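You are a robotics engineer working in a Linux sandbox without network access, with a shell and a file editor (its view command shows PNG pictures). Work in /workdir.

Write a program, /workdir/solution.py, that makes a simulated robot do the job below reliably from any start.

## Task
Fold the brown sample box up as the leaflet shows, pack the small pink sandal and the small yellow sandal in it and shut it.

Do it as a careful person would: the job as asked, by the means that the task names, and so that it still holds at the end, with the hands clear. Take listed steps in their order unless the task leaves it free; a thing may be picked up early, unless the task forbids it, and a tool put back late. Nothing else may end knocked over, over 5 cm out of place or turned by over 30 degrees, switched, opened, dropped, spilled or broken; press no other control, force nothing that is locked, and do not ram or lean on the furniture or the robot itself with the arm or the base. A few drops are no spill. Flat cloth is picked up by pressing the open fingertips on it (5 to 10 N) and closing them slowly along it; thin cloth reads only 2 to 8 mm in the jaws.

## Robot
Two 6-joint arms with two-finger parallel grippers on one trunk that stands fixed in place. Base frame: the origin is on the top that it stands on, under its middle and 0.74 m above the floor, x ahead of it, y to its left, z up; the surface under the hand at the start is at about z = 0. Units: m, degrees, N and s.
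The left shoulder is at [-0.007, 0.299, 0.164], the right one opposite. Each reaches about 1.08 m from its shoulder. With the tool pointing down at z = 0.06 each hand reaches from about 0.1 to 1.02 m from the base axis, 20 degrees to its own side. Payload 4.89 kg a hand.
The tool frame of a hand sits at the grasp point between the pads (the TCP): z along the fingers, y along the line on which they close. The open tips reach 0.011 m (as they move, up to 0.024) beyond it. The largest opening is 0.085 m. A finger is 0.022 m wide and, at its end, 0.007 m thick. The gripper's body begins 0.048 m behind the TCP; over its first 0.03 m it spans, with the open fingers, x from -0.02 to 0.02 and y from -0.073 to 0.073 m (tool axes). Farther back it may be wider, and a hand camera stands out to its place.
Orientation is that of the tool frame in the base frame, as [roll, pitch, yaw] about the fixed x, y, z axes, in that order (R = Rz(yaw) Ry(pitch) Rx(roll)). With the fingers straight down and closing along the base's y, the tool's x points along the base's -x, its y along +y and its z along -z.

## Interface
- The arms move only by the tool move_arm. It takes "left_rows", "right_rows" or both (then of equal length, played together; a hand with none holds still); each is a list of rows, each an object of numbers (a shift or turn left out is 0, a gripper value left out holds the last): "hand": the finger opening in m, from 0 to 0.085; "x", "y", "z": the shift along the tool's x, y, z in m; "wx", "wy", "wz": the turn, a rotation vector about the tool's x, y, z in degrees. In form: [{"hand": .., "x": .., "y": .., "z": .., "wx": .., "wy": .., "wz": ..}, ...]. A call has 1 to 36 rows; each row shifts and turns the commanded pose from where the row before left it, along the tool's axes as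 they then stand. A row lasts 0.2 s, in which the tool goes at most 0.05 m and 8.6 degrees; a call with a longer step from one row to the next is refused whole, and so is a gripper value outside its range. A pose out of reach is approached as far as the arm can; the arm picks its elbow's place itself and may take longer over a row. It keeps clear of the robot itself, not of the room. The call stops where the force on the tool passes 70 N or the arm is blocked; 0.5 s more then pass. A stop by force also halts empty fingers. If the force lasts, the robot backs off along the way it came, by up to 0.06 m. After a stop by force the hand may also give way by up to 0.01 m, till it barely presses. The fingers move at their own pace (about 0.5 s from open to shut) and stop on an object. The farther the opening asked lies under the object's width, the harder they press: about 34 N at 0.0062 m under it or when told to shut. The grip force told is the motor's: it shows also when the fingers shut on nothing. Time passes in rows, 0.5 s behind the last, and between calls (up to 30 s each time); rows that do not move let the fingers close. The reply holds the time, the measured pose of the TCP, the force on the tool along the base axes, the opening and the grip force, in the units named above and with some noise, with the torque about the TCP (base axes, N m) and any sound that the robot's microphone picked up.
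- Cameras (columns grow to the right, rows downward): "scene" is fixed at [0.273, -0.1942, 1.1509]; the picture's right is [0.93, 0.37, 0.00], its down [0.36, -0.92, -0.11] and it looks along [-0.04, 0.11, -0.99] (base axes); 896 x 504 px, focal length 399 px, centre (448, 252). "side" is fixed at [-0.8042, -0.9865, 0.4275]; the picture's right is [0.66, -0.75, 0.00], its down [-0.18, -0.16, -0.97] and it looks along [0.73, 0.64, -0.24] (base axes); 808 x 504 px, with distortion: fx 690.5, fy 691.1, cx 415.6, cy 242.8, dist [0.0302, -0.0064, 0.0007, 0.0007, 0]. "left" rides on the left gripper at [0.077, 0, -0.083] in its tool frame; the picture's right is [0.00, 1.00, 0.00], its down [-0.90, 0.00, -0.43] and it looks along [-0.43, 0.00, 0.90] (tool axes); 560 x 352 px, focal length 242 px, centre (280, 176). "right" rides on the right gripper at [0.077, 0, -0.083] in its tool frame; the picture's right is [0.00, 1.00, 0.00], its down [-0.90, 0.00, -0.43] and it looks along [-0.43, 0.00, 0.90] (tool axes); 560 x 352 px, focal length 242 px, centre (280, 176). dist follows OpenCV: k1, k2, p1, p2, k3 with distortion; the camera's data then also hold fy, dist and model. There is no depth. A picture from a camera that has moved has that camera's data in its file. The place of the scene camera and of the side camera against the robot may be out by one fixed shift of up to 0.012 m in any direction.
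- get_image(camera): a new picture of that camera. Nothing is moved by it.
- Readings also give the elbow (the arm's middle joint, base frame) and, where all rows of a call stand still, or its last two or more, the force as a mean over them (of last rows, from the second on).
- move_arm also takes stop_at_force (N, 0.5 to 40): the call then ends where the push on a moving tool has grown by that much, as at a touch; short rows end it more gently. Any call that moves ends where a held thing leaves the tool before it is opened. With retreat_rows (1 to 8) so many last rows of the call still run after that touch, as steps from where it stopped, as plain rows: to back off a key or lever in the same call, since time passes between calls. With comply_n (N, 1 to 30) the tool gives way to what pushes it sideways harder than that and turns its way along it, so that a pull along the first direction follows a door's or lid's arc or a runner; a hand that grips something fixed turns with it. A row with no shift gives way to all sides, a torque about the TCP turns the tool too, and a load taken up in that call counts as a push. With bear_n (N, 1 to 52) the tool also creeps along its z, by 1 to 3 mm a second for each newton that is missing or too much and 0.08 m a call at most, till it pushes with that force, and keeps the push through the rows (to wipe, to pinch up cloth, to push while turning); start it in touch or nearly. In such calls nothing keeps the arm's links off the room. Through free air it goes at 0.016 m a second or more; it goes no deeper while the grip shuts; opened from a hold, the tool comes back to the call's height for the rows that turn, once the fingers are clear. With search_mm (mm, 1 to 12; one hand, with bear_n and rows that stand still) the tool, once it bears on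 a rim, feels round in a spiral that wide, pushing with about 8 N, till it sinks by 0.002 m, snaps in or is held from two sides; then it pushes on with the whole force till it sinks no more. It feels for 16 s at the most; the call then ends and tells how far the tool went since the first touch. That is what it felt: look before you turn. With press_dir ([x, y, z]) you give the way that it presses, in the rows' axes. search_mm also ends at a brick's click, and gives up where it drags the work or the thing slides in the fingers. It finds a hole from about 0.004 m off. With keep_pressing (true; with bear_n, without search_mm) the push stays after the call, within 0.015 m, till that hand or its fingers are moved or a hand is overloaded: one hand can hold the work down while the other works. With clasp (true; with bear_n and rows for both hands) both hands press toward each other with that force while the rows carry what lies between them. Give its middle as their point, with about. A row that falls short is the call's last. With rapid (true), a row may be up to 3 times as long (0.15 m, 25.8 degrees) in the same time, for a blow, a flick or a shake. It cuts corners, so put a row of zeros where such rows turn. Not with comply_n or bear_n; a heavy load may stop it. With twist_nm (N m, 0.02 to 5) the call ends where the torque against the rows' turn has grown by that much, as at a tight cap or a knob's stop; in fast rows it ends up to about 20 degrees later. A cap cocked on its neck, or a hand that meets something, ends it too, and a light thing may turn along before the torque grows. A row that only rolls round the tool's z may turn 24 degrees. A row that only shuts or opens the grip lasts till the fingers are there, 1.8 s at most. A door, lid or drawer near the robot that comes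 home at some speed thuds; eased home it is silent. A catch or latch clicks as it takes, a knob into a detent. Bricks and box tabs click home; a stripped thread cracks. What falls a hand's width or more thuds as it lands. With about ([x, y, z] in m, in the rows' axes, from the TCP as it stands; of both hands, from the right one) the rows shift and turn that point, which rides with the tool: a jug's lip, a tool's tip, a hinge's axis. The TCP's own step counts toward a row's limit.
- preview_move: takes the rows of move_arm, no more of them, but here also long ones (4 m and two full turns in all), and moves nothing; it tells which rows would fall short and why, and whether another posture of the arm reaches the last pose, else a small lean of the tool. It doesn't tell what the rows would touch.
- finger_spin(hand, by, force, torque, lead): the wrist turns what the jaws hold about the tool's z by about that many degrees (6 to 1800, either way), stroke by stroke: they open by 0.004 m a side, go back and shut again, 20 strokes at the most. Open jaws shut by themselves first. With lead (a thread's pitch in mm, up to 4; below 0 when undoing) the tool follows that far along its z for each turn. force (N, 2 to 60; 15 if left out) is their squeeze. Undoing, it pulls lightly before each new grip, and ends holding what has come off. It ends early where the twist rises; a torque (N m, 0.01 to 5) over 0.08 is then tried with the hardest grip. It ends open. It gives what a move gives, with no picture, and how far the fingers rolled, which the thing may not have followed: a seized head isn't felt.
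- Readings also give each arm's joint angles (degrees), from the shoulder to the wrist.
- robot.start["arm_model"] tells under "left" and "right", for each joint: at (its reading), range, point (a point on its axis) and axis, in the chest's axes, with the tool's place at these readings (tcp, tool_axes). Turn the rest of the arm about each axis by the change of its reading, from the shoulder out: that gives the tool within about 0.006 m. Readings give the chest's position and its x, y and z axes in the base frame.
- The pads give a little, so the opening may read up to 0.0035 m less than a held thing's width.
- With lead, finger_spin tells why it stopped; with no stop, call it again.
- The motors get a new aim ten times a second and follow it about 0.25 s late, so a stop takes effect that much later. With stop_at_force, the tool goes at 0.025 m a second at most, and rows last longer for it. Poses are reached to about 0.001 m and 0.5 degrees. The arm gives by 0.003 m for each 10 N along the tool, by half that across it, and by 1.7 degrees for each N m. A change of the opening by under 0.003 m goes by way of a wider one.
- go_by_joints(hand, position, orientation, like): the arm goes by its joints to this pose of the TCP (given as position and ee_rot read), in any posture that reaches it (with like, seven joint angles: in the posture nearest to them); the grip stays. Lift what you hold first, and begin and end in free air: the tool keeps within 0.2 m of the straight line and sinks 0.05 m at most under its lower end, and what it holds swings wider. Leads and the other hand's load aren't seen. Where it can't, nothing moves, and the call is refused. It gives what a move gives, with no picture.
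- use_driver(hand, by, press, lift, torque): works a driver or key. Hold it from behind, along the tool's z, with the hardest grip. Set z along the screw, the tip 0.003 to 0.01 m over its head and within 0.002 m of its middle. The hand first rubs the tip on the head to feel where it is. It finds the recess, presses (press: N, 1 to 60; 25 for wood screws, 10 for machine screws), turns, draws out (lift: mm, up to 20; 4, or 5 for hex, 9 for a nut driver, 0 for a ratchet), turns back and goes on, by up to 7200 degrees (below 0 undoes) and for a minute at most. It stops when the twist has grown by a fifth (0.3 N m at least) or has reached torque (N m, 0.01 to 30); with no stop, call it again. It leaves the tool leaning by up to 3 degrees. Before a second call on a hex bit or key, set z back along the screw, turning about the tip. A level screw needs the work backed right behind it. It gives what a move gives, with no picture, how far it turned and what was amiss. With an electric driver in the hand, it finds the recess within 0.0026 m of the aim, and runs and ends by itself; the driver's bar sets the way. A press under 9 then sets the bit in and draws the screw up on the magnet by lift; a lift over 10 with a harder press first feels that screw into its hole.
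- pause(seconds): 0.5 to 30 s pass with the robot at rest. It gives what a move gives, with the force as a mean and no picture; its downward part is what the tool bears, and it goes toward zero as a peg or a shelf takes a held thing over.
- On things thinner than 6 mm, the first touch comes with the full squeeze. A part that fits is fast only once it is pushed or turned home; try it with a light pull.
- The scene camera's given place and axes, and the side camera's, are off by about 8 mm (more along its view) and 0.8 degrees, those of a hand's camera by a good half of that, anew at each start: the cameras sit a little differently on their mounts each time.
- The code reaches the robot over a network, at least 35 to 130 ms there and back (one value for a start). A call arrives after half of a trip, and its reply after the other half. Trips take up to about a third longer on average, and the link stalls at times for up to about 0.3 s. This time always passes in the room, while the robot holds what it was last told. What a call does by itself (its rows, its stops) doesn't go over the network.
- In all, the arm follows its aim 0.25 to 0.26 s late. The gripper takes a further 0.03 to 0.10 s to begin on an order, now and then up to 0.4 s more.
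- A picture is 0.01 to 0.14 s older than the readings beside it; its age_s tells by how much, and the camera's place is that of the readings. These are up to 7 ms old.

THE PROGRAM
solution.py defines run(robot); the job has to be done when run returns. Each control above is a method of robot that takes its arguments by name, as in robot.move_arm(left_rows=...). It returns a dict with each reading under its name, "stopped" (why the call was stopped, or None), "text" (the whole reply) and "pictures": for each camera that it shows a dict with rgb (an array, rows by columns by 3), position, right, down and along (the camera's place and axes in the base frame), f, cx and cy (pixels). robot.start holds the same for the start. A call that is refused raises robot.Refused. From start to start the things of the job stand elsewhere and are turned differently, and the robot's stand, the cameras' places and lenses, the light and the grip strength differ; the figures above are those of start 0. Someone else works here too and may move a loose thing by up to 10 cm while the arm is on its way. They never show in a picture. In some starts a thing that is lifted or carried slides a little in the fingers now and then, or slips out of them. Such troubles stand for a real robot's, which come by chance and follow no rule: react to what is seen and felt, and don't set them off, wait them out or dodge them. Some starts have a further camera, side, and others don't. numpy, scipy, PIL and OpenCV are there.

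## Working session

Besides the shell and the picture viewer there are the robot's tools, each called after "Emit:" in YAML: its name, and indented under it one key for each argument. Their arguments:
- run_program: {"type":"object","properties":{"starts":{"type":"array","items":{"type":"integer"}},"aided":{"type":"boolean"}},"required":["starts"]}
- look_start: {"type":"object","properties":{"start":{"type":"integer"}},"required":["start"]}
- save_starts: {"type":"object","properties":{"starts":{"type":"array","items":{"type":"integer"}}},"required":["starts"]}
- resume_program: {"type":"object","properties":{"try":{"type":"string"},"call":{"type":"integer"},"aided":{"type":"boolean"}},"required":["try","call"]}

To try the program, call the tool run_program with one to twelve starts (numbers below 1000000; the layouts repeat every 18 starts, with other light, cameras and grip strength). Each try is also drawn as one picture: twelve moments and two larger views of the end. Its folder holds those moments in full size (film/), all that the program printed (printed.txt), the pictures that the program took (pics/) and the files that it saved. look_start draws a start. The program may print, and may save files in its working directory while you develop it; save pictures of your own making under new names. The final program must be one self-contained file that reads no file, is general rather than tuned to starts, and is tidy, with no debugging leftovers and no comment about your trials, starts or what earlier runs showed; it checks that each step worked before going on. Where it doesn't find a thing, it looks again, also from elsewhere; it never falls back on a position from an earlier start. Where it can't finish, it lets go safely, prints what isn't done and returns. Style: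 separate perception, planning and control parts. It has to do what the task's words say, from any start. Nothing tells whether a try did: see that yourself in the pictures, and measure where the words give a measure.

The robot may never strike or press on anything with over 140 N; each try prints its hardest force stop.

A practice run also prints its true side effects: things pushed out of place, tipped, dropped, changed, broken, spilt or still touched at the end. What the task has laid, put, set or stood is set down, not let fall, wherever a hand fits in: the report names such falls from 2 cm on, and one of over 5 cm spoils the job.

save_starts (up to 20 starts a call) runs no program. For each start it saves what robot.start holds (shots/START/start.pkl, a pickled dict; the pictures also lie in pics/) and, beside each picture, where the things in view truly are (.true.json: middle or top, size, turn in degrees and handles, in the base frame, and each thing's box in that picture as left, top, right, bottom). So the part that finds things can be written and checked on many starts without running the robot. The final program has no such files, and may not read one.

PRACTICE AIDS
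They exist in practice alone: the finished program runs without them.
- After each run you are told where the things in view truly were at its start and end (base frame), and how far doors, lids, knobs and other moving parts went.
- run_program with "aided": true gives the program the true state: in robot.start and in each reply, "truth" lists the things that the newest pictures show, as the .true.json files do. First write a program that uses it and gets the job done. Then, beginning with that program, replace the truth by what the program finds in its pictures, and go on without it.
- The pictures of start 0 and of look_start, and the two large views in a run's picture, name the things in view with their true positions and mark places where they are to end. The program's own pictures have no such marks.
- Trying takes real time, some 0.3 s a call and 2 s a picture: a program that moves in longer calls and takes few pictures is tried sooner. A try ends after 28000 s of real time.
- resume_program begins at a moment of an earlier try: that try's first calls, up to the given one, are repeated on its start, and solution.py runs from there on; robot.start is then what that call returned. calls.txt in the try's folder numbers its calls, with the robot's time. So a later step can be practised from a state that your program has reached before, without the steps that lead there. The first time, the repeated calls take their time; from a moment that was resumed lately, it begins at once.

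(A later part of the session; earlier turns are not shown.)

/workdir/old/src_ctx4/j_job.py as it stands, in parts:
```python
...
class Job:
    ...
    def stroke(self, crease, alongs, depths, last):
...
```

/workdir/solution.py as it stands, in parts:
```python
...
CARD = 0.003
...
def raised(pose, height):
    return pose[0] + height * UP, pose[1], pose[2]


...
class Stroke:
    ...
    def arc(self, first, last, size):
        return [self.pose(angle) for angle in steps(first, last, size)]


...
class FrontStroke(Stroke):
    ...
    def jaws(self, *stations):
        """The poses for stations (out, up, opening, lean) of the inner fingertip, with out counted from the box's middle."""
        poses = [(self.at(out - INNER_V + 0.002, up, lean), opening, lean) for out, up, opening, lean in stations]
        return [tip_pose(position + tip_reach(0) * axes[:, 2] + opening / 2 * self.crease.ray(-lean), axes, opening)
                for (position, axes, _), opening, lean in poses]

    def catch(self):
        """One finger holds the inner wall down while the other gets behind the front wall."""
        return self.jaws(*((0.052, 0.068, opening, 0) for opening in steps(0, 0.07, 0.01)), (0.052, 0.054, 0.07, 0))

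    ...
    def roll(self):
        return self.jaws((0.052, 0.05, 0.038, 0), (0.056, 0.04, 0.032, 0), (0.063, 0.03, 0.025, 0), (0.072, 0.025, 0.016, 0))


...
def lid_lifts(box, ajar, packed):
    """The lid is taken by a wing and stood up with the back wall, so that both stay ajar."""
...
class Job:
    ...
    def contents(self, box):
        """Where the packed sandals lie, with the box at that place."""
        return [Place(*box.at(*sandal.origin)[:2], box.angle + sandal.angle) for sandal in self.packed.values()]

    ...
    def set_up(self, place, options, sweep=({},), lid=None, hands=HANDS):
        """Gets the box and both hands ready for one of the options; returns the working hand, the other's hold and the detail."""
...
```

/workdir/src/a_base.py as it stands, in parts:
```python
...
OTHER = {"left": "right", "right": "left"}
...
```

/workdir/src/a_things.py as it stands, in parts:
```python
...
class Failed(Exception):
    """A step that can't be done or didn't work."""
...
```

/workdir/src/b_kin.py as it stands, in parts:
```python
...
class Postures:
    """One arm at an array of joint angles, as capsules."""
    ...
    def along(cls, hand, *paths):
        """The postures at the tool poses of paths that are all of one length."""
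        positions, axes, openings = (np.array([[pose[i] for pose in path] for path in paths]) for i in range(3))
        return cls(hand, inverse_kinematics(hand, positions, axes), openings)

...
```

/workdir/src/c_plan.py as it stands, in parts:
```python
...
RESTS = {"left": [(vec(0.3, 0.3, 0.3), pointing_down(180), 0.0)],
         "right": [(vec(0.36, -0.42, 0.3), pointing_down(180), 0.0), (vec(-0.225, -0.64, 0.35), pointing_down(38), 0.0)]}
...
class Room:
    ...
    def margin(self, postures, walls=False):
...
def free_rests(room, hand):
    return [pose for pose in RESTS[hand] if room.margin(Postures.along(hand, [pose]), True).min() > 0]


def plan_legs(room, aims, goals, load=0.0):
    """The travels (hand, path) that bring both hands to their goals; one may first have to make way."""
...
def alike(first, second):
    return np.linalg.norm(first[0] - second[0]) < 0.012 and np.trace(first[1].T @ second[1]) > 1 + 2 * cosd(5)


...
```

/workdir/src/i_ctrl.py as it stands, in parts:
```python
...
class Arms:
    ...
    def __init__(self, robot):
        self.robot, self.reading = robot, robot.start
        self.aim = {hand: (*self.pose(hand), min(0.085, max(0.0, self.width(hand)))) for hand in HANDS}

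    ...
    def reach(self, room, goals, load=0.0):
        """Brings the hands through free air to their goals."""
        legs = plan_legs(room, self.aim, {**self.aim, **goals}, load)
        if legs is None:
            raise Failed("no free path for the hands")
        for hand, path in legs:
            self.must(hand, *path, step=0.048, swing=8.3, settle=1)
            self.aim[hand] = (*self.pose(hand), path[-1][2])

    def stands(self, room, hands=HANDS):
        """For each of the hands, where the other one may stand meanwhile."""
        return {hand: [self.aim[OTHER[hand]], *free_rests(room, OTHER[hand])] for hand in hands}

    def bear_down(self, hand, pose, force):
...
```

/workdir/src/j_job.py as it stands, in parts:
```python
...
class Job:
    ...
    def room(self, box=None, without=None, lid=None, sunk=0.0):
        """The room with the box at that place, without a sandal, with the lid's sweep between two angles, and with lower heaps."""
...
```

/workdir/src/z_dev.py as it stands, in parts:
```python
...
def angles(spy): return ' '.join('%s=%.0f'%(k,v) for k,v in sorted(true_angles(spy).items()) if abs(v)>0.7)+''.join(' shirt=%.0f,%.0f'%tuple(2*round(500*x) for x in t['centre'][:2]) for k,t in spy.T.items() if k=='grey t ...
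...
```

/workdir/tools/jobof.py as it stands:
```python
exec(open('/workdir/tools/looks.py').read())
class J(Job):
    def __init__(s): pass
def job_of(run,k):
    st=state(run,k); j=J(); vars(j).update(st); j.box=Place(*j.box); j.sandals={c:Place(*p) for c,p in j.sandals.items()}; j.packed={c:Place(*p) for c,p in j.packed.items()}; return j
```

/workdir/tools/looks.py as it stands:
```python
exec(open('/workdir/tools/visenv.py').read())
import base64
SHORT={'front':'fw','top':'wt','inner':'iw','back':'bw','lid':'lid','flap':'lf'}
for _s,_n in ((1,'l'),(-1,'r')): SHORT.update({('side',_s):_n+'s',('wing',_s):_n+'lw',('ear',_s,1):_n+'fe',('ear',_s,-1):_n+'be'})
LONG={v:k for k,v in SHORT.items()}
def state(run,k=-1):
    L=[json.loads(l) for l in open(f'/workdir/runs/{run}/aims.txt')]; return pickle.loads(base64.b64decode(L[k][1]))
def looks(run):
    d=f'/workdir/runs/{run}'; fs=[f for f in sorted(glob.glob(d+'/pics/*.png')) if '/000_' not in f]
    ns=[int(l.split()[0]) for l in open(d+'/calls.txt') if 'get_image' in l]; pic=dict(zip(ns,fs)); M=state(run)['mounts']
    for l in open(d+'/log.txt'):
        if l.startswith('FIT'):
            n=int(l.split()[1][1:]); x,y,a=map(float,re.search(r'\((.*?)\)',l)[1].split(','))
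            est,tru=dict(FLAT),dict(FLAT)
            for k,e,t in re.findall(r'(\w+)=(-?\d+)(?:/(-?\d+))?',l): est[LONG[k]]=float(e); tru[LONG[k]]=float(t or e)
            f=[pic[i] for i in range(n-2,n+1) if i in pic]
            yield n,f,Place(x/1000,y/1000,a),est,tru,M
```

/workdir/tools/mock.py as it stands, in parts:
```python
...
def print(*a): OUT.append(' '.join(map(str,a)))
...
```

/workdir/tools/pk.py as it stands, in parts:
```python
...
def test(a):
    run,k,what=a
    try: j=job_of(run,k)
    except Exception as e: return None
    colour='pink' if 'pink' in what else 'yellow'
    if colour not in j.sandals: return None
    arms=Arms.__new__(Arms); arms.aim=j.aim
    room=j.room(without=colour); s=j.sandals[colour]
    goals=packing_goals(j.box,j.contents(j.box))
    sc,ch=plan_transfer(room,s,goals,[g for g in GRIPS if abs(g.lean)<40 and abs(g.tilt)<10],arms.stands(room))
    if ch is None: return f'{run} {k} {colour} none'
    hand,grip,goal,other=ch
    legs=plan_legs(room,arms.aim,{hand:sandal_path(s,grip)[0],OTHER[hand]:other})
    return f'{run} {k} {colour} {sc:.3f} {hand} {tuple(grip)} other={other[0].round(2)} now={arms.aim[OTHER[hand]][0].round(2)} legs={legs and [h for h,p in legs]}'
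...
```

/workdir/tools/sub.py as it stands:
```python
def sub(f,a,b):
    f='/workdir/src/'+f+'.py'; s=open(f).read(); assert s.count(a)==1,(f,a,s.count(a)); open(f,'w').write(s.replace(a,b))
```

```bash
cd /workdir; cat tools/mock.py; cat tools/mc.py; grep -n "RESTS\|free_rests" src/*.py; cat runs/102_start73/printed.txt | head -1; grep -n "" runs/102_start73/calls.txt | sed -n 200,330p | grep -v get_image | cut -c1-120 | tr '\n' ';'
```

```text
exec(open('/workdir/tools/visenv.py').read())
import traceback
OUT=[]
def print(*a): OUT.append(' '.join(map(str,a)))
fmt=lambda p:p and '(%.0f,%.0f,%.0f)'%(*p.origin[:2]*1000,p.angle)
class Rob:
    class Refused(Exception): pass
    def __init__(s,st): s.start=st
    def pause(s,**k): pass
class MArms(Arms):
    rows=0; calls=0
    def pose(s,h): return s.aim[h][:2] if hasattr(s,'aim') else Arms.pose(s,h)
    def width(s,h): return 0.085 if not hasattr(s,'aim') else {0.0:0.003,0.004:0.01,0.01:0.052}.get(s.aim[h][2],s.aim[h][2])
    def force(s,h): return vec(0,0,50*(s.aim[h][2]==0))
    def send(s,h,poses,**o):
        s.rows+=len(poses); s.calls+=1; s.aim[h]=poses[-1]; s.reading={'text':'click click','stopped':None}
        if not Postures.along(h,poses).reached.all(): print('  UNREACHED',h,traceback.extract_stack()[-4].name)
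        return None,len(poses)
def raise_panel(arms,hand,hold,stroke,angle): arms.must(hand,stroke.start,*stroke.arc(15,85,7))
rng=np.random.default_rng(0)
class MJob(Job):
    def views(s,*c): return [None]
    def look(s):
        s.angles.update(s.guesses[0]); s.guesses=[{}]; s.box=Place(*(s.box.origin[:2]+rng.normal(0,0.0012,2)),s.box.angle+rng.normal(0,0.4))
    def survey(s):
        s.box=start_box(s.s); t=s.box.at(0.02,0.02)
        for hand in HANDS[::-1]:
            s.arms.reach(s.room(), {OTHER[hand]: RESTS[OTHER[hand]][-1]})
            for d,y in ((0.36,180),(0.3,-90),(0.27,0)): s.peer(t,d,y,(hand,))
        s.peer(vec(0.16,0.14,0),0.34,0,('left',))
        s.sandals={c:start_sandal(s.s,c) for c in COLOURS}; s.heaps=pickle.load(open('v/H%d.pkl'%(s.s if s.s in(0,6,13,3) else (13,3,0)[s.s%3]),'rb'))
    def carry(s,goal): Job.carry(s,goal); print('  carry',fmt(s.box))
    def drag(s,goal): Job.drag(s,goal); print('  DRAG',fmt(s.box))
    def persist(s,what,done,action,*a):
        def act(): print(what[:14],'t%.0f'%(s.arms.rows*0.2+s.arms.calls*0.65)); action()
        Job.persist(s,what,done,act,*a)
def search_sandal(v,c,low,high):
    return LAST.pop(0)
_pt,_pp,_pl=plan_transfer,plan_pair,plan_legs
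LAST=[]
def plan_transfer(room,sandal,goals,grips,stands,b):
    t=time.time(); r=_pt(room,sandal,goals,grips,stands,b); print('  transfer',fmt(sandal),round(r[0]*1000),r[1] and (r[1][0],*r[1][1],fmt(r[1][2][1])),len(goals),'%.1fs'%(time.time()-t))
    if r[1]: LAST[:]=[sandal,r[1][2][1]]
    return r
def plan_pair(*a):
    r=_pp(*a); OUT[-1]+=' %d%s'%(r[0]*1000,'%s%d'%(r[1][0][0],r[1][1]) if r[1] else '-'); return r
def plan_legs(*a):
    t=time.time(); r=_pl(*a); OUT[-1]+=' {%s%s}'%(''.join(h[0]+str(len(p)) for h,p in r) if r is not None else 'NONE','' if time.time()-t<2 else ' %.0fs'%(time.time()-t)) if r!=[] else ''; return r
def job(s):
    OUT[:]=['== %d'%s]; t=time.time(); j=MJob(Rob(pickle.load(open(f'shots/{s}/start.pkl','rb')))); j.arms=MArms(j.robot); j.s=s
    try: j.work(); print('DONE t%.0f'%(j.arms.rows*0.2+j.arms.calls*0.65),j.arms.calls,'%.0fs'%(time.time()-t))
    except Failed as e: print('FAILED',e)
    except Exception as e: print(traceback.format_exc())
    return '\n'.join(OUT)
if __name__=='__main__':
    for r in pmap(job,[int(a) for a in sys.argv[1:]] or range(18)): sys.stdout.write(r+'\n')
exec(open('/workdir/tools/jobof.py').read())
import multiprocessing as mp, time
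RUNS=[r.split('/')[-1] for r in sorted(glob.glob('/workdir/runs/08[67]_*')+glob.glob('/workdir/runs/090_*'))]
fmt=lambda p:p and '(%.0f,%.0f,%.0f)'%(*p.origin[:2]*1000,p.angle)
def step_index(run,what):
    S=[l for l in open(f'/workdir/runs/{run}/log.txt') if l.startswith('STEP')]
    return next((i for i,l in enumerate(S) if re.search(what,l)),None)
def real_ok(j,run,c,p,flat):
    dy=start_truth(int(run.split('start')[1])%18)['grey t-shirt']['centre'][1]+0.019
    P=np.array([p.at(u,v) for u,v in SOLE]); x,y=P[:,0],P[:,1]
    if ((x>0.192)&(y>0.178+dy)).any() or (np.hypot(x-0.06,y-0.42)<0.08).any() or (np.hypot(x,y)<0.048).any() or x.min()<-0.06 or (np.hypot(x-0.43,y+0.019-dy)<0.1).any(): return False
    if (off_blank(j.box,P)<0.003).any() if flat else (np.abs(j.box.local(P))[:,:2]<(0.108,0.093)).all(1).any(): return False
    return all(capsule_gap(capsules(sandal_parts(p)),capsules(sandal_parts(o)))>0.002 for k,o in j.sandals.items() if k!=c)
class A:
    stands=Arms.stands
class MJ(J):
    def look(s): pass
    def find_sandal(s,c): pass
    def move_sandal(s,colour,goals,grips,*a):
        room=s.room(without=colour,sunk=sum(a)); ch=plan_transfer(room,s.sandals[colour],goals,grips,s.arms.stands(room))[1] if goals else None
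        if ch is None: return False
        s.trace.append('%s %s%s>%s %s'%(colour[0],ch[0][0],tuple(ch[1]),fmt(ch[2][1]),a or '')); s.sandals[colour]=ch[2][1]; return True
def one(a):
    run,phase,seed=a; k=step_index(run,'pack the pink' if phase=='pack' else 'pull the|left side')
    if k is None: return None
    j=job_of(run,k); j.__class__=MJ; j.arms=A(); j.arms.aim=j.aim; j.trace=[]; rng=np.random.default_rng(seed*1000+int(run.split('start')[1]))
    c=COLOURS[seed%2]
    if seed:
        for _ in range(200):
            d=rng.uniform(0.04,0.1)*heading(rng.uniform(0,360)); p=Place(*(j.sandals[c].origin+d)[:2],j.sandals[c].angle+rng.uniform(-12,12))
            if real_ok(j,run,c,p,phase!='pack'): j.sandals[c]=p; break
    s0={k:fmt(v) for k,v in j.sandals.items()}; t=time.time()
    try:
        for colour in COLOURS:
            if phase=='pack':
                for _ in range(4):
                    if colour not in j.packed: j.pack(colour)
                if colour not in j.packed: raise Failed('loop')
            else: j.clear_away(colour)
        if phase!='pack' and min(room_beside(s,[j.box,*WORK_PLACES]) for s in j.sandals.values())<0.012: raise Failed('left')
        return run,phase,seed,True,s0,j.trace,time.time()-t
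    except Failed as e: return run,phase,seed,False,s0,j.trace+[str(e)],time.time()-t
if len(sys.argv)>1:
  with mp.get_context('fork').Pool(int(os.environ.get('NP',os.cpu_count()))) as pool:
    for phase in sys.argv[2:]:
        R=[r for r in pool.map(one,[(run,phase,s) for run in RUNS for s in range(int(sys.argv[1]))],1) if r]
        pickle.dump(R,open(f'/tmp/mc_{phase}.pkl','wb'))
        print(phase,len(R),'failed',sum(not r[3] for r in R),'moves',collections.Counter(len(r[5]) for r in R if r[3]),'max t %.1f'%max(r[6] for r in R))
        for r in [r for r in R if not r[3]][:22]: print(' ',r[0],r[2],*r[4].items(),r[5][-1][-25:],len(r[5]))
src/c_plan.py:7:RESTS = {"left": [(vec(0.3, 0.3, 0.3), pointing_down(180), 0.0)],
src/c_plan.py:137:def free_rests(room, hand):
src/c_plan.py:138:    return [pose for pose in RESTS[hand] if room.margin(Postures.along(hand, [pose]), True).min() > 0]
src/c_plan.py:145:               for hand in HANDS for rest in free_rests(room, hand)]
src/i_ctrl.py:115:        return {hand: [self.aim[OTHER[hand]], *free_rests(room, OTHER[hand])] for hand in hands}
src/j_job.py:201:            self.arms.reach(self.room(), {OTHER[hand]: RESTS[OTHER[hand]][-1]})
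Trouble with the step 'roll the front wall in': the left hand was stopped (stopped in row 9 (left hand): the force on the tool passed its limit at 74 N (the readings are from after the stop); the commanded pose is now the measured one)
200:200 383.9 s move_arm;201:201 384.7 s move_arm;202:202 385.6 s move_arm;203:203 386.4 s move_arm;204:204 387.2 s move_arm;205:205 388.0 s move_arm;206:206 388.8 s move_arm;207:207 389.6 s move_arm;208:208 390.4 s move_arm;209:209 392.0 s move_arm;210:210 393.4 s move_arm;211:211 394.3 s move_arm;215:215 401.6 s move_arm;216:216 403.2 s move_arm;220:220 404.7 s move_arm;221:221 405.9 s move_arm;222:222 406.9 s move_arm;223:223 414.8 s move_arm;224:224 419.9 s move_arm;225:225 422.3 s move_arm;226:226 423.7 s move_arm;227:227 425.1 s move_arm;228:228 428.3 s move_arm;229:229 429.1 s move_arm;230:230 430.1 s move_arm;231:231 430.9 s move_arm;232:232 431.7 s move_arm;233:233 432.4 s move_arm;234:234 433.2 s move_arm;235:235 434.0 s move_arm;236:236 434.8 s move_arm;237:237 435.9 s move_arm;238:238 436.6 s move_arm;239:239 437.7 s move_arm;240:240 438.5 s move_arm;241:241 439.4 s move_arm;242:242 440.2 s move_arm;243:243 441.0 s move_arm;244:244 442.1 s move_arm;245:245 442.9 s move_arm;246:246 443.7 s move_arm;247:247 444.5 s move_arm;248:248 445.3 s move_arm;249:249 447.3 s move_arm;250:250 448.6 s move_arm;251:251 449.6 s move_arm;255:255 457.8 s move_arm;257:257 459.1 s move_arm;258:258 462.1 s move_arm;259:259 463.6 s move_arm;260:260 465.2 s move_arm;261:261 470.1 s move_arm;262:262 471.7 s move_arm;263:263 472.9 s move_arm;264:264 474.5 s move_arm;265:265 475.9 s move_arm;267:267 484.1 s move_arm;271:271 485.5 s move_arm;272:272 487.8 s move_arm;273:273 489.0 s move_arm;274:274 491.0 s move_arm;275:275 498.2 s move_arm;276:276 499.4 s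 move_arm;280:280 508.8 s move_arm;283:283 513.5 s move_arm;284:284 514.5 s move_arm;285:285 515.7 s move_arm;286:286 516.5 s move_arm;287:287 524.3 s move_arm;288:288 529.5 s move_arm;289:289 531.9 s move_arm;290:290 538.1 s move_arm;291:291 539.6 s move_arm;292:292 542.8 s move_arm;293:293 543.6 s move_arm;294:294 549.0 s move_arm;295:295 549.8 s move_arm;296:296 550.8 s move_arm;297:297 551.5 s move_arm;298:298 552.3 s move_arm;299:299 553.1 s move_arm;300:300 554.5 s move_arm;301:301 555.2 s move_arm;302:302 556.0 s move_arm;303:303 557.2 s move_arm;304:304 558.0 s move_arm;305:305 558.8 s move_arm;306:306 559.8 s move_arm;307:307 560.6 s move_arm;308:308 561.8 s move_arm;309:309 562.6 s move_arm;310:310 563.6 s move_arm;311:311 564.4 s move_arm;312:312 565.2 s move_arm;313:313 566.0 s move_arm;314:314 566.8 s move_arm;315:315 567.6 s move_arm;316:316 568.4 s move_arm;317:317 570.8 s move_arm;318:318 572.2 s move_arm;319:319 573.2 s move_arm;323:323 577.5 s move_arm;325:325 578.8 s move_arm;326:326 581.8 s move_arm;327:327 583.4 s move_arm;328:328 585.0 s move_arm;329:329 586.0 s move_arm;330:330 587.5 s move_arm;
```

View /workdir/runs/102_start73/film.png

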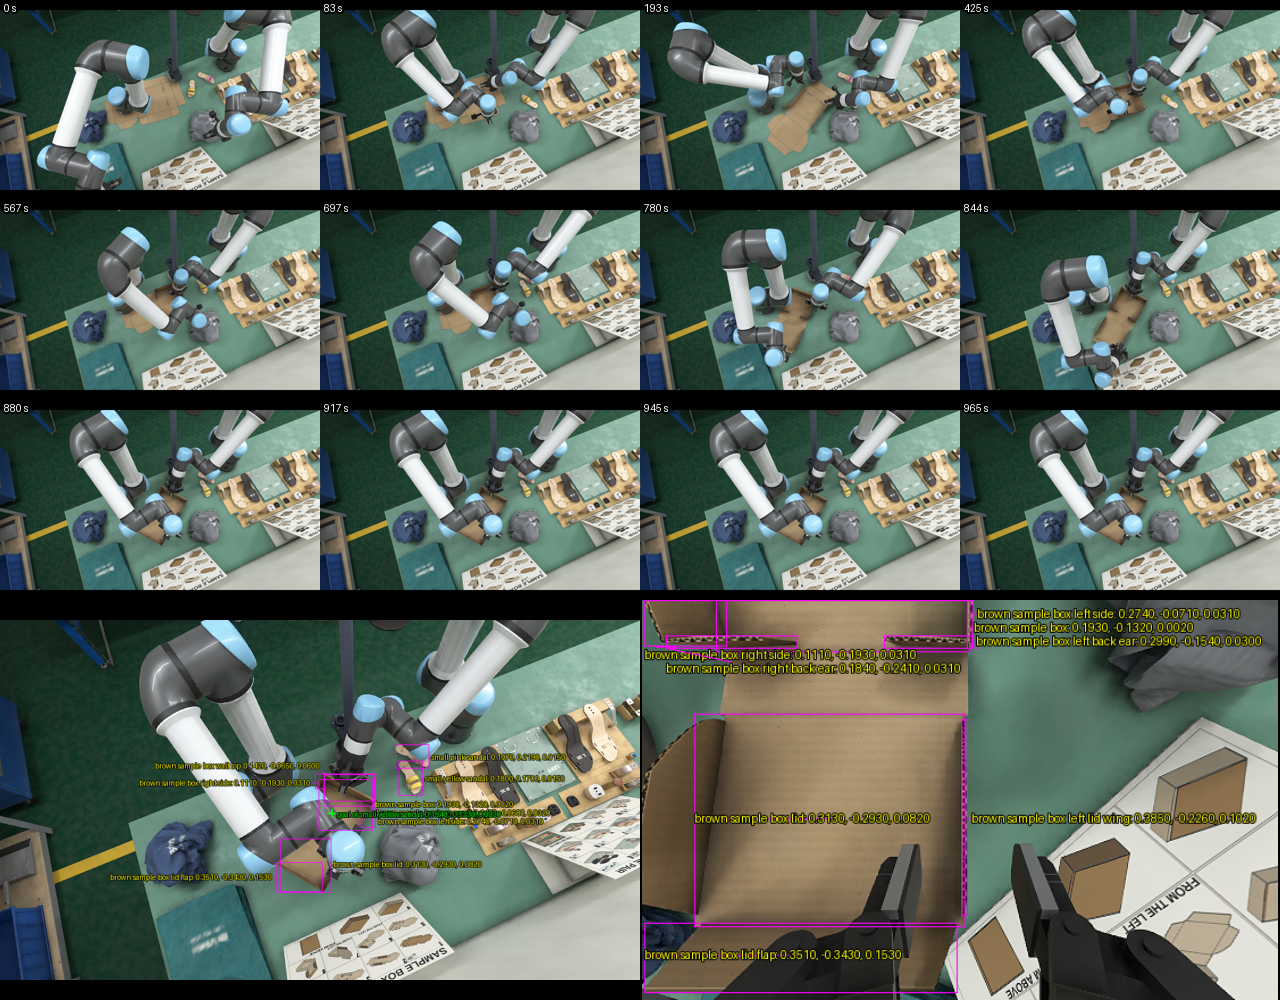

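```bash
cd /workdir; cat > /tmp/e.py <<'E'
exec(open('/workdir/tools/sub.py').read())
sub('c_plan','''def free_rests(room, hand):
    return [pose for pose in RESTS[hand] if room.margin(Postures.along(hand, [pose]), True).min() > 0]
''','''def free_rests(room, hand):
    """Where the hand may wait; once a panel stands, only its nearest rest counts."""
    rests = RESTS[hand][:1] if room.walls else RESTS[hand]
    return [pose for pose in rests if room.margin(Postures.along(hand, [pose]), True).min() > 0]
''')
sub('i_ctrl','''        self.robot, self.reading = robot, robot.start
''','''        self.robot, self.reading, self.cut_off = robot, robot.start, []
''')
sub('i_ctrl','''        if legs is None:
            raise Failed("no free path for the hands")
''','''        self.cut_off = list(goals.values()) if legs is None else []
        if legs is None:
            raise Failed("no free path for the hands")
''')
sub('i_ctrl','''        """For each of the hands, where the other one may stand meanwhile."""
        return {hand: [self.aim[OTHER[hand]], *free_rests(room, OTHER[hand])] for hand in hands}
''','''        """For each of the hands, where the other one may stand meanwhile; not at a rest to which no path has just been found."""
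        def rests(hand):
            return [rest for rest in free_rests(room, hand) if not any(alike(rest, goal) for goal in self.cut_off)]

        return {hand: [self.aim[OTHER[hand]], *rests(OTHER[hand])] for hand in hands}
''')
E
python3 /tmp/e.py; sed -i 's/arms=Arms.__new__(Arms); arms.aim=j.aim/arms=Arms.__new__(Arms); arms.aim=j.aim; arms.cut_off=[]/' tools/pk.py; sed -i 's/^    stands=Arms.stands/    stands=Arms.stands; cut_off=[]/' tools/mc.py
cat > tools/far.py <<'E'
exec(open('/workdir/tools/jobof.py').read())
import time
from multiprocessing import Pool
def test(a):
    run,k=a
    j=job_of(run,k); room=j.room(); t=time.time()
    R=free_rests(room,'right')
    legs=plan_legs(room,j.aim,{'left':RESTS['left'][0],'right':R[-1]}) if len(R)>1 else '-'
    return f'{run} {k} {len(R)} walls={len(room.walls)} {legs and [(l[0],len(l[-1])) for l in legs]} {time.time()-t:.1f}'
if __name__=='__main__':
    A=[]
    for f in sorted(glob.glob('/workdir/runs/*/log.txt')):
        run=f.split('/')[-2]
        if int(run[:3]) not in (86,87,90,99): continue
        for k,l in enumerate([l for l in open(f) if l.startswith('STEP')]):
            if 'left side' in l: A.append((run,k)); break
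    with Pool(2) as p:
        for r in p.imap(test,A): print(r,flush=True)
E
timeout 300 python3 tools/far.py; timeout 200 python3 tools/pk.py | grep -c "None\|none"
```

```text
086_start18 1 2 walls=0 [('right', 1), ('left', 23)] 0.0
086_start31 2 2 walls=0 [('right', 1), ('left', 27)] 0.0
086_start32 1 2 walls=0 [('right', 1), ('left', 23)] 0.0
086_start33 1 2 walls=0 [('right', 1), ('left', 23)] 0.0
086_start34 1 2 walls=0 [('right', 1), ('left', 23)] 0.0
086_start35 2 2 walls=0 [('right', 1), ('left', 20)] 0.0
086_start37 1 2 walls=0 [('right', 1), ('left', 23)] 0.0
087_start39 1 2 walls=0 [('right', 1), ('left', 23)] 0.0
087_start40 1 2 walls=0 [('right', 1), ('left', 23)] 0.0
087_start41 2 2 walls=0 [('right', 1), ('left', 26)] 0.0
087_start42 2 2 walls=0 [('right', 1), ('left', 16)] 0.0
087_start45 1 2 walls=0 [('right', 1), ('left', 23)] 0.0
087_start47 1 2 walls=0 [('right', 1), ('left', 23)] 0.0
087_start48 1 2 walls=0 [('right', 1), ('left', 23)] 0.0
087_start49 2 2 walls=0 [('right', 1), ('left', 27)] 0.0
090_start55 1 2 walls=0 [('right', 1), ('left', 23)] 0.0
090_start56 2 2 walls=0 [('right', 1), ('left', 23)] 0.0
090_start57 1 2 walls=0 [('right', 1), ('left', 23)] 0.0
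090_start58 1 2 walls=0 [('right', 1), ('left', 23)] 0.0
099_start114 3 2 walls=0 [('left', 23)] 0.0
099_start24 3 2 walls=0 [('left', 22)] 0.0
099_start42 3 2 walls=0 [('left', 22)] 0.0
099_start56 2 2 walls=0 [('left', 20)] 0.0
099_start59 2 2 walls=0 [('left', 6)] 0.0
099_start6 3 2 walls=0 [('left', 22)] 0.0
099_start60 3 2 walls=0 [('left', 22)] 0.0
099_start67 3 2 walls=0 [('right', 49)] 0.0
099_start78 3 2 walls=0 [('left', 22)] 0.0
099_start96 3 2 walls=0 [('left', 22)] 0.0
0
```

```bash
cd /workdir; awk 'length>140{print FILENAME": "FNR": "$0}' src/[a-y]_*.py; cat tools/final.sh
```

```text
src/e_fold.py: 141:             (0.22, 0.006), (0.163, 0.031))), (0.15, 0.042, 0, 10), (0.125, 0.064, 0.02, 20), (0.099, 0.075, 0.04, 20), (0.051, 0.069, 0.04, 20))
src/e_fold.py: 151:         yield along - 0.02, [raised(stroke.start, 0.085), stroke.start, *stroke.arc(15, 176, 45), stroke.catch()[-1], stroke.roll()[-1]], holds, stroke
src/j_job.py: 430:         hand, hold, path = self.set_up(place, lambda box: lid_lifts(box, self.angles["back"] + 0.6 * self.angles["lid"], self.contents(box)),
#!/bin/bash
cd /workdir; cat src/[a-y]_*.py > solution.py; python3 -c "import ast;ast.parse(open('/workdir/solution.py').read())"; wc solution.py; md5sum solution.py; date
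```

```bash
cd /workdir; sed -n 132,153p src/e_fold.py; sed -n 427,442p src/j_job.py; grep -n "cut_off" src/*.py; grep -n -A4 "^def free_rests" src/c_plan.py
```

```text
    def catch(self):
        """One finger holds the inner wall down while the other gets behind the front wall."""
        return self.jaws(*((0.052, 0.068, opening, 0) for opening in steps(0, 0.07, 0.01)), (0.052, 0.054, 0.07, 0))

    def catch_limp(self):
        """An inner wall that was folded before is smoothed out; it is too limp to lift the front wall far, so the jaws open early."""
        return self.jaws(*((out, up, 0, 0) for out, up in (
            (0.16, 0.12), (0.07, 0.12), (0.07, 0.06), (0.1, 0.04), (0.17, 0.03), (0.195, CARD), (0.195, 0.09), (0.22, 0.09),
            (0.22, 0.006), (0.163, 0.031))), (0.15, 0.042, 0, 10), (0.125, 0.064, 0.02, 20), (0.099, 0.075, 0.04, 20), (0.051, 0.069, 0.04, 20))

    def roll(self):
        return self.jaws((0.052, 0.05, 0.038, 0), (0.056, 0.04, 0.032, 0), (0.063, 0.03, 0.025, 0), (0.072, 0.025, 0.016, 0))


def front_strokes(box):
    holds = pins([box.at(u, v, CARD) for u in (0.0, 0.035, -0.035) for v in (-0.03, -0.05)])
    for along in (0.02, 0.03):
        stroke = FrontStroke(Crease(box.at(0, INNER_V - 0.002), box.v, WALL), along, 90, 25)
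        yield along - 0.02, [raised(stroke.start, 0.085), stroke.start, *stroke.arc(15, 176, 45), stroke.catch()[-1], stroke.roll()[-1]], holds, stroke


        self.look()

    def raise_back(self, place):
        hand, hold, path = self.set_up(place, lambda box: lid_lifts(box, self.angles["back"] + 0.6 * self.angles["lid"], self.contents(box)),
                                       lid=(0, 90))
        self.expect({"back": 35.0, "lid": 0.0})
        lift_lid(self.arms, hand, hold, path)
        self.look()

    def shut_lid(self, place):
        arms = self.arms
        if self.angles["back"] + 0.6 * self.angles["lid"] < 24:
            self.raise_back(place)
        hand, hold, (path, along) = self.set_up(place, lid_pushes, lid=(0, 180 - TUCK_GAP), hands=("right",))
        self.expect(SHUT, {"back": 68.0, "lid": 53.0}, {"back": 85.0, "lid": 65.0})
        push_lid(arms, hand, hold, path)
src/i_ctrl.py:13:        self.robot, self.reading, self.cut_off = robot, robot.start, []
src/i_ctrl.py:107:        self.cut_off = list(goals.values()) if legs is None else []
src/i_ctrl.py:117:            return [rest for rest in free_rests(room, hand) if not any(alike(rest, goal) for goal in self.cut_off)]
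137:def free_rests(room, hand):
138-    """Where the hand may wait; once a panel stands, only its nearest rest counts."""
139-    rests = RESTS[hand][:1] if room.walls else RESTS[hand]
140-    return [pose for pose in rests if room.margin(Postures.along(hand, [pose]), True).min() > 0]
141-
```

```bash
cd /workdir; cat > /tmp/e.py <<'E'
exec(open('/workdir/tools/sub.py').read())
sub('e_fold','''        return self.jaws(*((out, up, 0, 0) for out, up in (
            (0.16, 0.12), (0.07, 0.12), (0.07, 0.06), (0.1, 0.04), (0.17, 0.03), (0.195, CARD), (0.195, 0.09), (0.22, 0.09),
            (0.22, 0.006), (0.163, 0.031))), (0.15, 0.042, 0, 10), (0.125, 0.064, 0.02, 20), (0.099, 0.075, 0.04, 20), (0.051, 0.069, 0.04, 20))
''','''        shut = ((0.16, 0.12), (0.07, 0.12), (0.07, 0.06), (0.1, 0.04), (0.17, 0.03), (0.195, CARD), (0.195, 0.09), (0.22, 0.09),
                (0.22, 0.006), (0.163, 0.031))
        parting = (0.15, 0.042, 0, 10), (0.125, 0.064, 0.02, 20), (0.099, 0.075, 0.04, 20), (0.051, 0.069, 0.04, 20)
        return self.jaws(*((out, up, 0, 0) for out, up in shut), *parting)
''')
sub('e_fold','''        yield along - 0.02, [raised(stroke.start, 0.085), stroke.start, *stroke.arc(15, 176, 45), stroke.catch()[-1], stroke.roll()[-1]], holds, stroke
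''','''        path = [raised(stroke.start, 0.085), stroke.start, *stroke.arc(15, 176, 45), stroke.catch()[-1], stroke.roll()[-1]]
        yield along - 0.02, path, holds, stroke
''')
sub('j_job','''    def raise_back(self, place):
        hand, hold, path = self.set_up(place, lambda box: lid_lifts(box, self.angles["back"] + 0.6 * self.angles["lid"], self.contents(box)),
                                       lid=(0, 90))
''','''    def lid_slope(self):
        return self.angles["back"] + 0.6 * self.angles["lid"]

    def raise_back(self, place):
        hand, hold, path = self.set_up(place, lambda box: lid_lifts(box, self.lid_slope(), self.contents(box)), lid=(0, 90))
''')
sub('j_job','''        if self.angles["back"] + 0.6 * self.angles["lid"] < 24:''','''        if self.lid_slope() < 24:''')
E
python3 /tmp/e.py; tools/final.sh; cp solution.py old/final_v4.py; diff old/final_v3.py solution.py; awk 'length>140' solution.py | wc -l
```

```text
  2037  12749 104408 solution.py
318647feb9cff29f26d5ef9a111bc26b  solution.py
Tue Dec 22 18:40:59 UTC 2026
792c792,794
<     return [pose for pose in RESTS[hand] if room.margin(Postures.along(hand, [pose]), True).min() > 0]
---
>     """Where the hand may wait; once a panel stands, only its nearest rest counts."""
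>     rests = RESTS[hand][:1] if room.walls else RESTS[hand]
>     return [pose for pose in rests if room.margin(Postures.along(hand, [pose]), True).min() > 0]
1144,1146c1146,1149
<         return self.jaws(*((out, up, 0, 0) for out, up in (
<             (0.16, 0.12), (0.07, 0.12), (0.07, 0.06), (0.1, 0.04), (0.17, 0.03), (0.195, CARD), (0.195, 0.09), (0.22, 0.09),
<             (0.22, 0.006), (0.163, 0.031))), (0.15, 0.042, 0, 10), (0.125, 0.064, 0.02, 20), (0.099, 0.075, 0.04, 20), (0.051, 0.069, 0.04, 20))
---
>         shut = ((0.16, 0.12), (0.07, 0.12), (0.07, 0.06), (0.1, 0.04), (0.17, 0.03), (0.195, CARD), (0.195, 0.09), (0.22, 0.09),
>                 (0.22, 0.006), (0.163, 0.031))
>         parting = (0.15, 0.042, 0, 10), (0.125, 0.064, 0.02, 20), (0.099, 0.075, 0.04, 20), (0.051, 0.069, 0.04, 20)
>         return self.jaws(*((out, up, 0, 0) for out, up in shut), *parting)
1156c1159,1160
<         yield along - 0.02, [raised(stroke.start, 0.085), stroke.start, *stroke.arc(15, 176, 45), stroke.catch()[-1], stroke.roll()[-1]], holds, stroke
---
>         path = [raised(stroke.start, 0.085), stroke.start, *stroke.arc(15, 176, 45), stroke.catch()[-1], stroke.roll()[-1]]
>         yield along - 0.02, path, holds, stroke
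1338c1342
<         self.robot, self.reading = robot, robot.start
---
>         self.robot, self.reading, self.cut_off = robot, robot.start, []
1431a1436
>         self.cut_off = list(goals.values()) if legs is None else []
1439,1440c1444,1448
<         """For each of the hands, where the other one may stand meanwhile."""
<         return {hand: [self.aim[OTHER[hand]], *free_rests(room, OTHER[hand])] for hand in hands}
---
>         """For each of the hands, where the other one may stand meanwhile; not at a rest to which no path has just been found."""
>         def rests(hand):
>             return [rest for rest in free_rests(room, hand) if not any(alike(rest, goal) for goal in self.cut_off)]
> 
>         return {hand: [self.aim[OTHER[hand]], *rests(OTHER[hand])] for hand in hands}
1902a1911,1913
>     def lid_slope(self):
>         return self.angles["back"] + 0.6 * self.angles["lid"]
> 
1904,1905c1915
<         hand, hold, path = self.set_up(place, lambda box: lid_lifts(box, self.angles["back"] + 0.6 * self.angles["lid"], self.contents(box)),
<                                        lid=(0, 90))
---
>         hand, hold, path = self.set_up(place, lambda box: lid_lifts(box, self.lid_slope(), self.contents(box)), lid=(0, 90))
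1912c1922
<         if self.angles["back"] + 0.6 * self.angles["lid"] < 24:
---
>         if self.lid_slope() < 24:
0
```

Emit:
run_program:
  starts: [87,91,94,93,81,84,103,79,80,82,88,90]

```text
start 87: the program ran to its end; ended at 677 s after 390 calls; force stops 0; side effects: none; picture: runs/103_start87/film.png
truly, at the start (base frame, m): brown sample box middle [0.144, -0.241, 0.002], turned -178.0 degrees; small pink sandal middle [0.057, 0.183, 0.015], turned -45.0 degrees; brown sample box inside top [0.144, -0.243, 0.003], turned -178.0 degrees; small yellow sandal middle [0.132, 0.032, 0.015], turned 17.0 degrees; grey t-shirt middle [0.43, -0.019, 0.047]; folded teal t-shirt middle [0.467, -0.724, 0.029], turned -89.0 degrees; folded teal t-shirt middle [0.484, -0.719, 0.009], turned -91.0 degrees; brown sample box left front ear middle [0.269, -0.123, 0.002], turned to -0.0 degrees (shut 90.0, open 0.0); box leaflet middle [0.614, -0.333, 0.133], turned -89.0 degrees; brown sample box left lid wing middle [0.272, -0.466, 0.002], turned to 0.0 degrees (shut 90.0, open 0.0); jewel stud middle [0.438, 0.234, 0.022], turned 0.0 degrees; brown sample box left side middle [0.274, -0.236, 0.002], turned to 0.0 degrees (shut 90.0, open 0.0); brown sample box lid flap middle [0.157, -0.573, 0.002], turned to 0.0 degrees (shut 90.0, open 0.0); bent shank middle [0.258, 0.212, 0.035], turned 0.0 degrees; blue t-shirt middle [0.125, -0.739, 0.047]; brown sample box left back ear middle [0.279, -0.349, 0.002], turned to 0.0 degrees (shut 90.0, open 0.0)
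truly, at the end (base frame, m): brown sample box middle [0.189, -0.131, 0.002], turned -143.0 degrees; small pink sandal middle [0.163, -0.154, 0.018], turned 127.0 degrees; small yellow sandal middle [0.218, -0.11, 0.018], turned 128.0 degrees; brown sample box wall top middle [0.138, -0.065, 0.06], turned to 81.2 degrees (shut 90.0, open 0.0); brown sample box lid middle [0.193, -0.137, 0.056], turned to 94.3 degrees (shut 90.0, open 0.0); brown sample box back wall middle [0.242, -0.201, 0.031], turned to 88.0 degrees (shut 90.0, open 0.0); brown sample box front wall middle [0.136, -0.062, 0.031], turned to 89.6 degrees (shut 90.0, open 0.0); brown sample box inner wall middle [0.14, -0.068, 0.032], turned to 98.0 degrees (shut 90.0, open 0.0); brown sample box left back ear middle [0.297, -0.154, 0.031], turned to 89.8 degrees (shut 90.0, open 0.0); brown sample box lid flap middle [0.143, -0.072, 0.028], turned to 85.5 degrees (shut 90.0, open 0.0); brown sample box left front ear middle [0.195, -0.021, 0.031], turned to 89.6 degrees (shut 90.0, open 0.0); brown sample box left lid wing middle [0.269, -0.076, 0.033], turned to 90.2 degrees (shut 90.0, open 0.0); brown sample box right back ear middle [0.182, -0.241, 0.031], turned to 90.2 degrees (shut 90.0, open 0.0); brown sample box left side middle [0.27, -0.07, 0.031], turned to 89.9 degrees (shut 90.0, open 0.0); brown sample box right front ear middle [0.081, -0.109, 0.031], turned to 89.6 degrees (shut 90.0, open 0.0); brown sample box right lid wing middle [0.115, -0.193, 0.033], turned to 92.3 degrees (shut 90.0, open 0.0)
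truly, parts that move: brown sample box left front ear turns from 90 (shut) to 0 (open) degrees: -0 at the start, -78.8 to 161.1 on the way, 89.6 at the end; brown sample box left lid wing turns from 90 (shut) to 0 (open) degrees: 0 at the start, 0 to 172 on the way, 90.2 at the end; brown sample box left side turns from 90 (shut) to 0 (open) degrees: 0 at the start, 0 to 161.7 on the way, 89.9 at the end; brown sample box lid flap turns from 90 (shut) to 0 (open) degrees: 0 at the start, -0.2 to 121.8 on the way, 85.5 at the end; brown sample box left back ear turns from 90 (shut) to 0 (open) degrees: 0 at the start, -78.8 to 159.5 on the way, 89.8 at the end; brown sample box front wall turns from 90 (shut) to 0 (open) degrees: -0 at the start, -3.8 to 90.5 on the way, 89.6 at the end; brown sample box back wall turns from 90 (shut) to 0 (open) degrees: -0 at the start, -4.6 to 90.5 on the way, 88 at the end; brown sample box wall top turns from 90 (shut) to 0 (open) degrees: -0 at the start, -0.6 to 81.6 on the way, 81.2 at the end
The box is folded, packed and shut.

start 91: the program ran to its end; ended at 875 s after 417 calls; force stops 0; side effects: none; picture: runs/103_start91/film.png
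truly, at the start (base frame, m): brown sample box middle [0.108, -0.205, 0.002], turned 173.0 degrees; small pink sandal middle [0.107, 0.219, 0.015], turned 37.0 degrees; brown sample box inside top [0.108, -0.207, 0.003], turned 173.0 degrees; small yellow sandal middle [0.143, 0.078, 0.015], turned -32.0 degrees; grey t-shirt middle [0.43, 0.031, 0.047]; folded teal t-shirt middle [0.467, -0.674, 0.029], turned -89.0 degrees; folded teal t-shirt middle [0.484, -0.669, 0.009], turned -91.0 degrees; box leaflet middle [0.63, -0.261, 0.133], turned -90.0 degrees; brown sample box left front ear middle [0.251, -0.109, 0.002], turned to -0.0 degrees (shut 90.0, open 0.0); jewel stud middle [0.438, 0.284, 0.022], turned 0.0 degrees; brown sample box left lid wing middle [0.2, -0.448, 0.002], turned to 0.0 degrees (shut 90.0, open 0.0); bent shank middle [0.257, 0.262, 0.035], turned 0.0 degrees; brown sample box left side middle [0.238, -0.221, 0.002], turned to 0.0 degrees (shut 90.0, open 0.0); brown sample box left back ear middle [0.225, -0.333, 0.002], turned to 0.0 degrees (shut 90.0, open 0.0); tall silver strap middle [0.47, 0.352, 0.034], turned 0.0 degrees; low glitter strap middle [0.524, 0.352, 0.025], turned 0.0 degrees
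truly, at the end (base frame, m): brown sample box middle [0.157, -0.197, 0.002], turned -115.0 degrees; small pink sandal middle [0.107, 0.219, 0.015], turned 37.0 degrees; brown sample box inside top [0.158, -0.197, 0.003], turned -115.0 degrees; small yellow sandal middle [0.268, 0.158, 0.015], turned -150.0 degrees; bent shank middle [0.257, 0.262, 0.035], turned 0.0 degrees; right footbed middle [0.311, 0.344, 0.033], turned 0.0 degrees; brown sample box wall top middle [0.081, -0.162, 0.06], turned to 80.6 degrees (shut 90.0, open 0.0); brown sample box inner wall middle [0.084, -0.163, 0.032], turned to 98.6 degrees (shut 90.0, open 0.0); brown sample box front wall middle [0.078, -0.16, 0.031], turned to 89.6 degrees (shut 90.0, open 0.0); jewel stud middle [0.438, 0.284, 0.022], turned 0.0 degrees; brown sample box left side middle [0.199, -0.104, 0.031], turned to 90.0 degrees (shut 90.0, open 0.0); brown sample box left front ear middle [0.111, -0.096, 0.031], turned to 89.6 degrees (shut 90.0, open 0.0); tall silver strap middle [0.47, 0.352, 0.034], turned 0.0 degrees; right slotted sole middle [0.311, 0.455, 0.033], turned 0.0 degrees; brown sample box left back ear middle [0.261, -0.165, 0.031], turned to 93.3 degrees (shut 90.0, open 0.0); brown sample box right side middle [0.114, -0.289, 0.031], turned to 88.8 degrees (shut 90.0, open 0.0)
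truly, parts that move: brown sample box left front ear turns from 90 (shut) to 0 (open) degrees: -0 at the start, -78.8 to 161.3 on the way, 89.6 at the end; brown sample box left lid wing turns from 90 (shut) to 0 (open) degrees: 0 at the start, 0 to 172 on the way, 93.1 at the end; brown sample box left side turns from 90 (shut) to 0 (open) degrees: 0 at the start, 0 to 161.7 on the way, 90 at the end; brown sample box left back ear turns from 90 (shut) to 0 (open) degrees: 0 at the start, -78.9 to 159.8 on the way, 93.3 at the end; brown sample box front wall turns from 90 (shut) to 0 (open) degrees: -0 at the start, -2.8 to 90.5 on the way, 89.6 at the end; brown sample box back wall turns from 90 (shut) to 0 (open) degrees: -0 at the start, -4.6 to 2.1 on the way, -0.2 at the end; brown sample box right side turns from 90 (shut) to 0 (open) degrees: 0 at the start, 0 to 162.3 on the way, 88.8 at the end; brown sample box wall top turns from 90 (shut) to 0 (open) degrees: -0 at the start, -0.5 to 81.1 on the way, 80.6 at the end
Trouble with the step 'raise the back wall': the box isn't seen
Trouble with the step 'raise the back wall': the box isn't seen
Trouble with the step 'raise the back wall': the box isn't seen
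Trouble with the step 'raise the back wall': the box isn't seen
Trouble with the step 'raise the back wall': the box isn't seen
Trouble with the step 'raise the back wall': the box isn't seen
Not done: raise the back wall, and the steps after it.

start 94: the program ran to its end; ended at 676 s after 418 calls; force stops 1, the hardest at 70 N; side effects: none; picture: runs/103_start94/film.png
truly, at the start (base frame, m): brown sample box middle [0.184, -0.26, 0.002], turned 173.0 degrees; small pink sandal middle [0.038, 0.195, 0.015], turned 5.0 degrees; brown sample box inside top [0.184, -0.262, 0.003], turned 173.0 degrees; small yellow sandal middle [0.106, 0.099, 0.015], turned -174.0 degrees; grey t-shirt middle [0.43, -0.019, 0.047]; folded teal t-shirt middle [0.467, -0.724, 0.029], turned -89.0 degrees; blue t-shirt middle [0.125, -0.739, 0.047]; folded teal t-shirt middle [0.484, -0.719, 0.009], turned -91.0 degrees; brown sample box left front ear middle [0.327, -0.165, 0.002], turned to -0.0 degrees (shut 90.0, open 0.0); box leaflet middle [0.626, -0.286, 0.133], turned -88.0 degrees; brown sample box left side middle [0.314, -0.276, 0.002], turned to 0.0 degrees (shut 90.0, open 0.0); brown sample box lid flap middle [0.143, -0.59, 0.002], turned to 0.0 degrees (shut 90.0, open 0.0); brown sample box inner wall middle [0.206, -0.082, 0.002], turned to -0.0 degrees (shut 90.0, open 0.0); brown sample box wall top middle [0.202, -0.113, 0.002], turned to -0.0 degrees (shut 90.0, open 0.0); brown sample box front wall middle [0.198, -0.145, 0.002], turned to -0.0 degrees (shut 90.0, open 0.0); brown sample box left lid wing middle [0.274, -0.503, 0.002], turned to 0.0 degrees (shut 90.0, open 0.0)
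truly, at the end (base frame, m): brown sample box middle [0.192, -0.13, 0.002], turned -143.0 degrees; small pink sandal middle [0.165, -0.151, 0.018], turned 127.0 degrees; brown sample box inside top [0.193, -0.132, 0.003], turned -143.0 degrees; small yellow sandal middle [0.221, -0.116, 0.018], turned -55.0 degrees; brown sample box wall top middle [0.142, -0.064, 0.06], turned to 84.0 degrees (shut 90.0, open 0.0); brown sample box lid middle [0.196, -0.136, 0.056], turned to 94.3 degrees (shut 90.0, open 0.0); brown sample box back wall middle [0.244, -0.201, 0.031], turned to 88.0 degrees (shut 90.0, open 0.0); brown sample box front wall middle [0.14, -0.061, 0.031], turned to 89.5 degrees (shut 90.0, open 0.0); brown sample box inner wall middle [0.144, -0.067, 0.032], turned to 95.3 degrees (shut 90.0, open 0.0); brown sample box left back ear middle [0.299, -0.154, 0.03], turned to 89.5 degrees (shut 90.0, open 0.0); brown sample box lid flap middle [0.147, -0.07, 0.029], turned to 85.6 degrees (shut 90.0, open 0.0); brown sample box left front ear middle [0.199, -0.02, 0.03], turned to 89.6 degrees (shut 90.0, open 0.0); brown sample box left lid wing middle [0.272, -0.076, 0.034], turned to 90.0 degrees (shut 90.0, open 0.0); brown sample box right back ear middle [0.184, -0.24, 0.031], turned to 89.7 degrees (shut 90.0, open 0.0); brown sample box left side middle [0.273, -0.07, 0.031], turned to 90.1 degrees (shut 90.0, open 0.0); brown sample box right front ear middle [0.084, -0.107, 0.031], turned to 89.6 degrees (shut 90.0, open 0.0)
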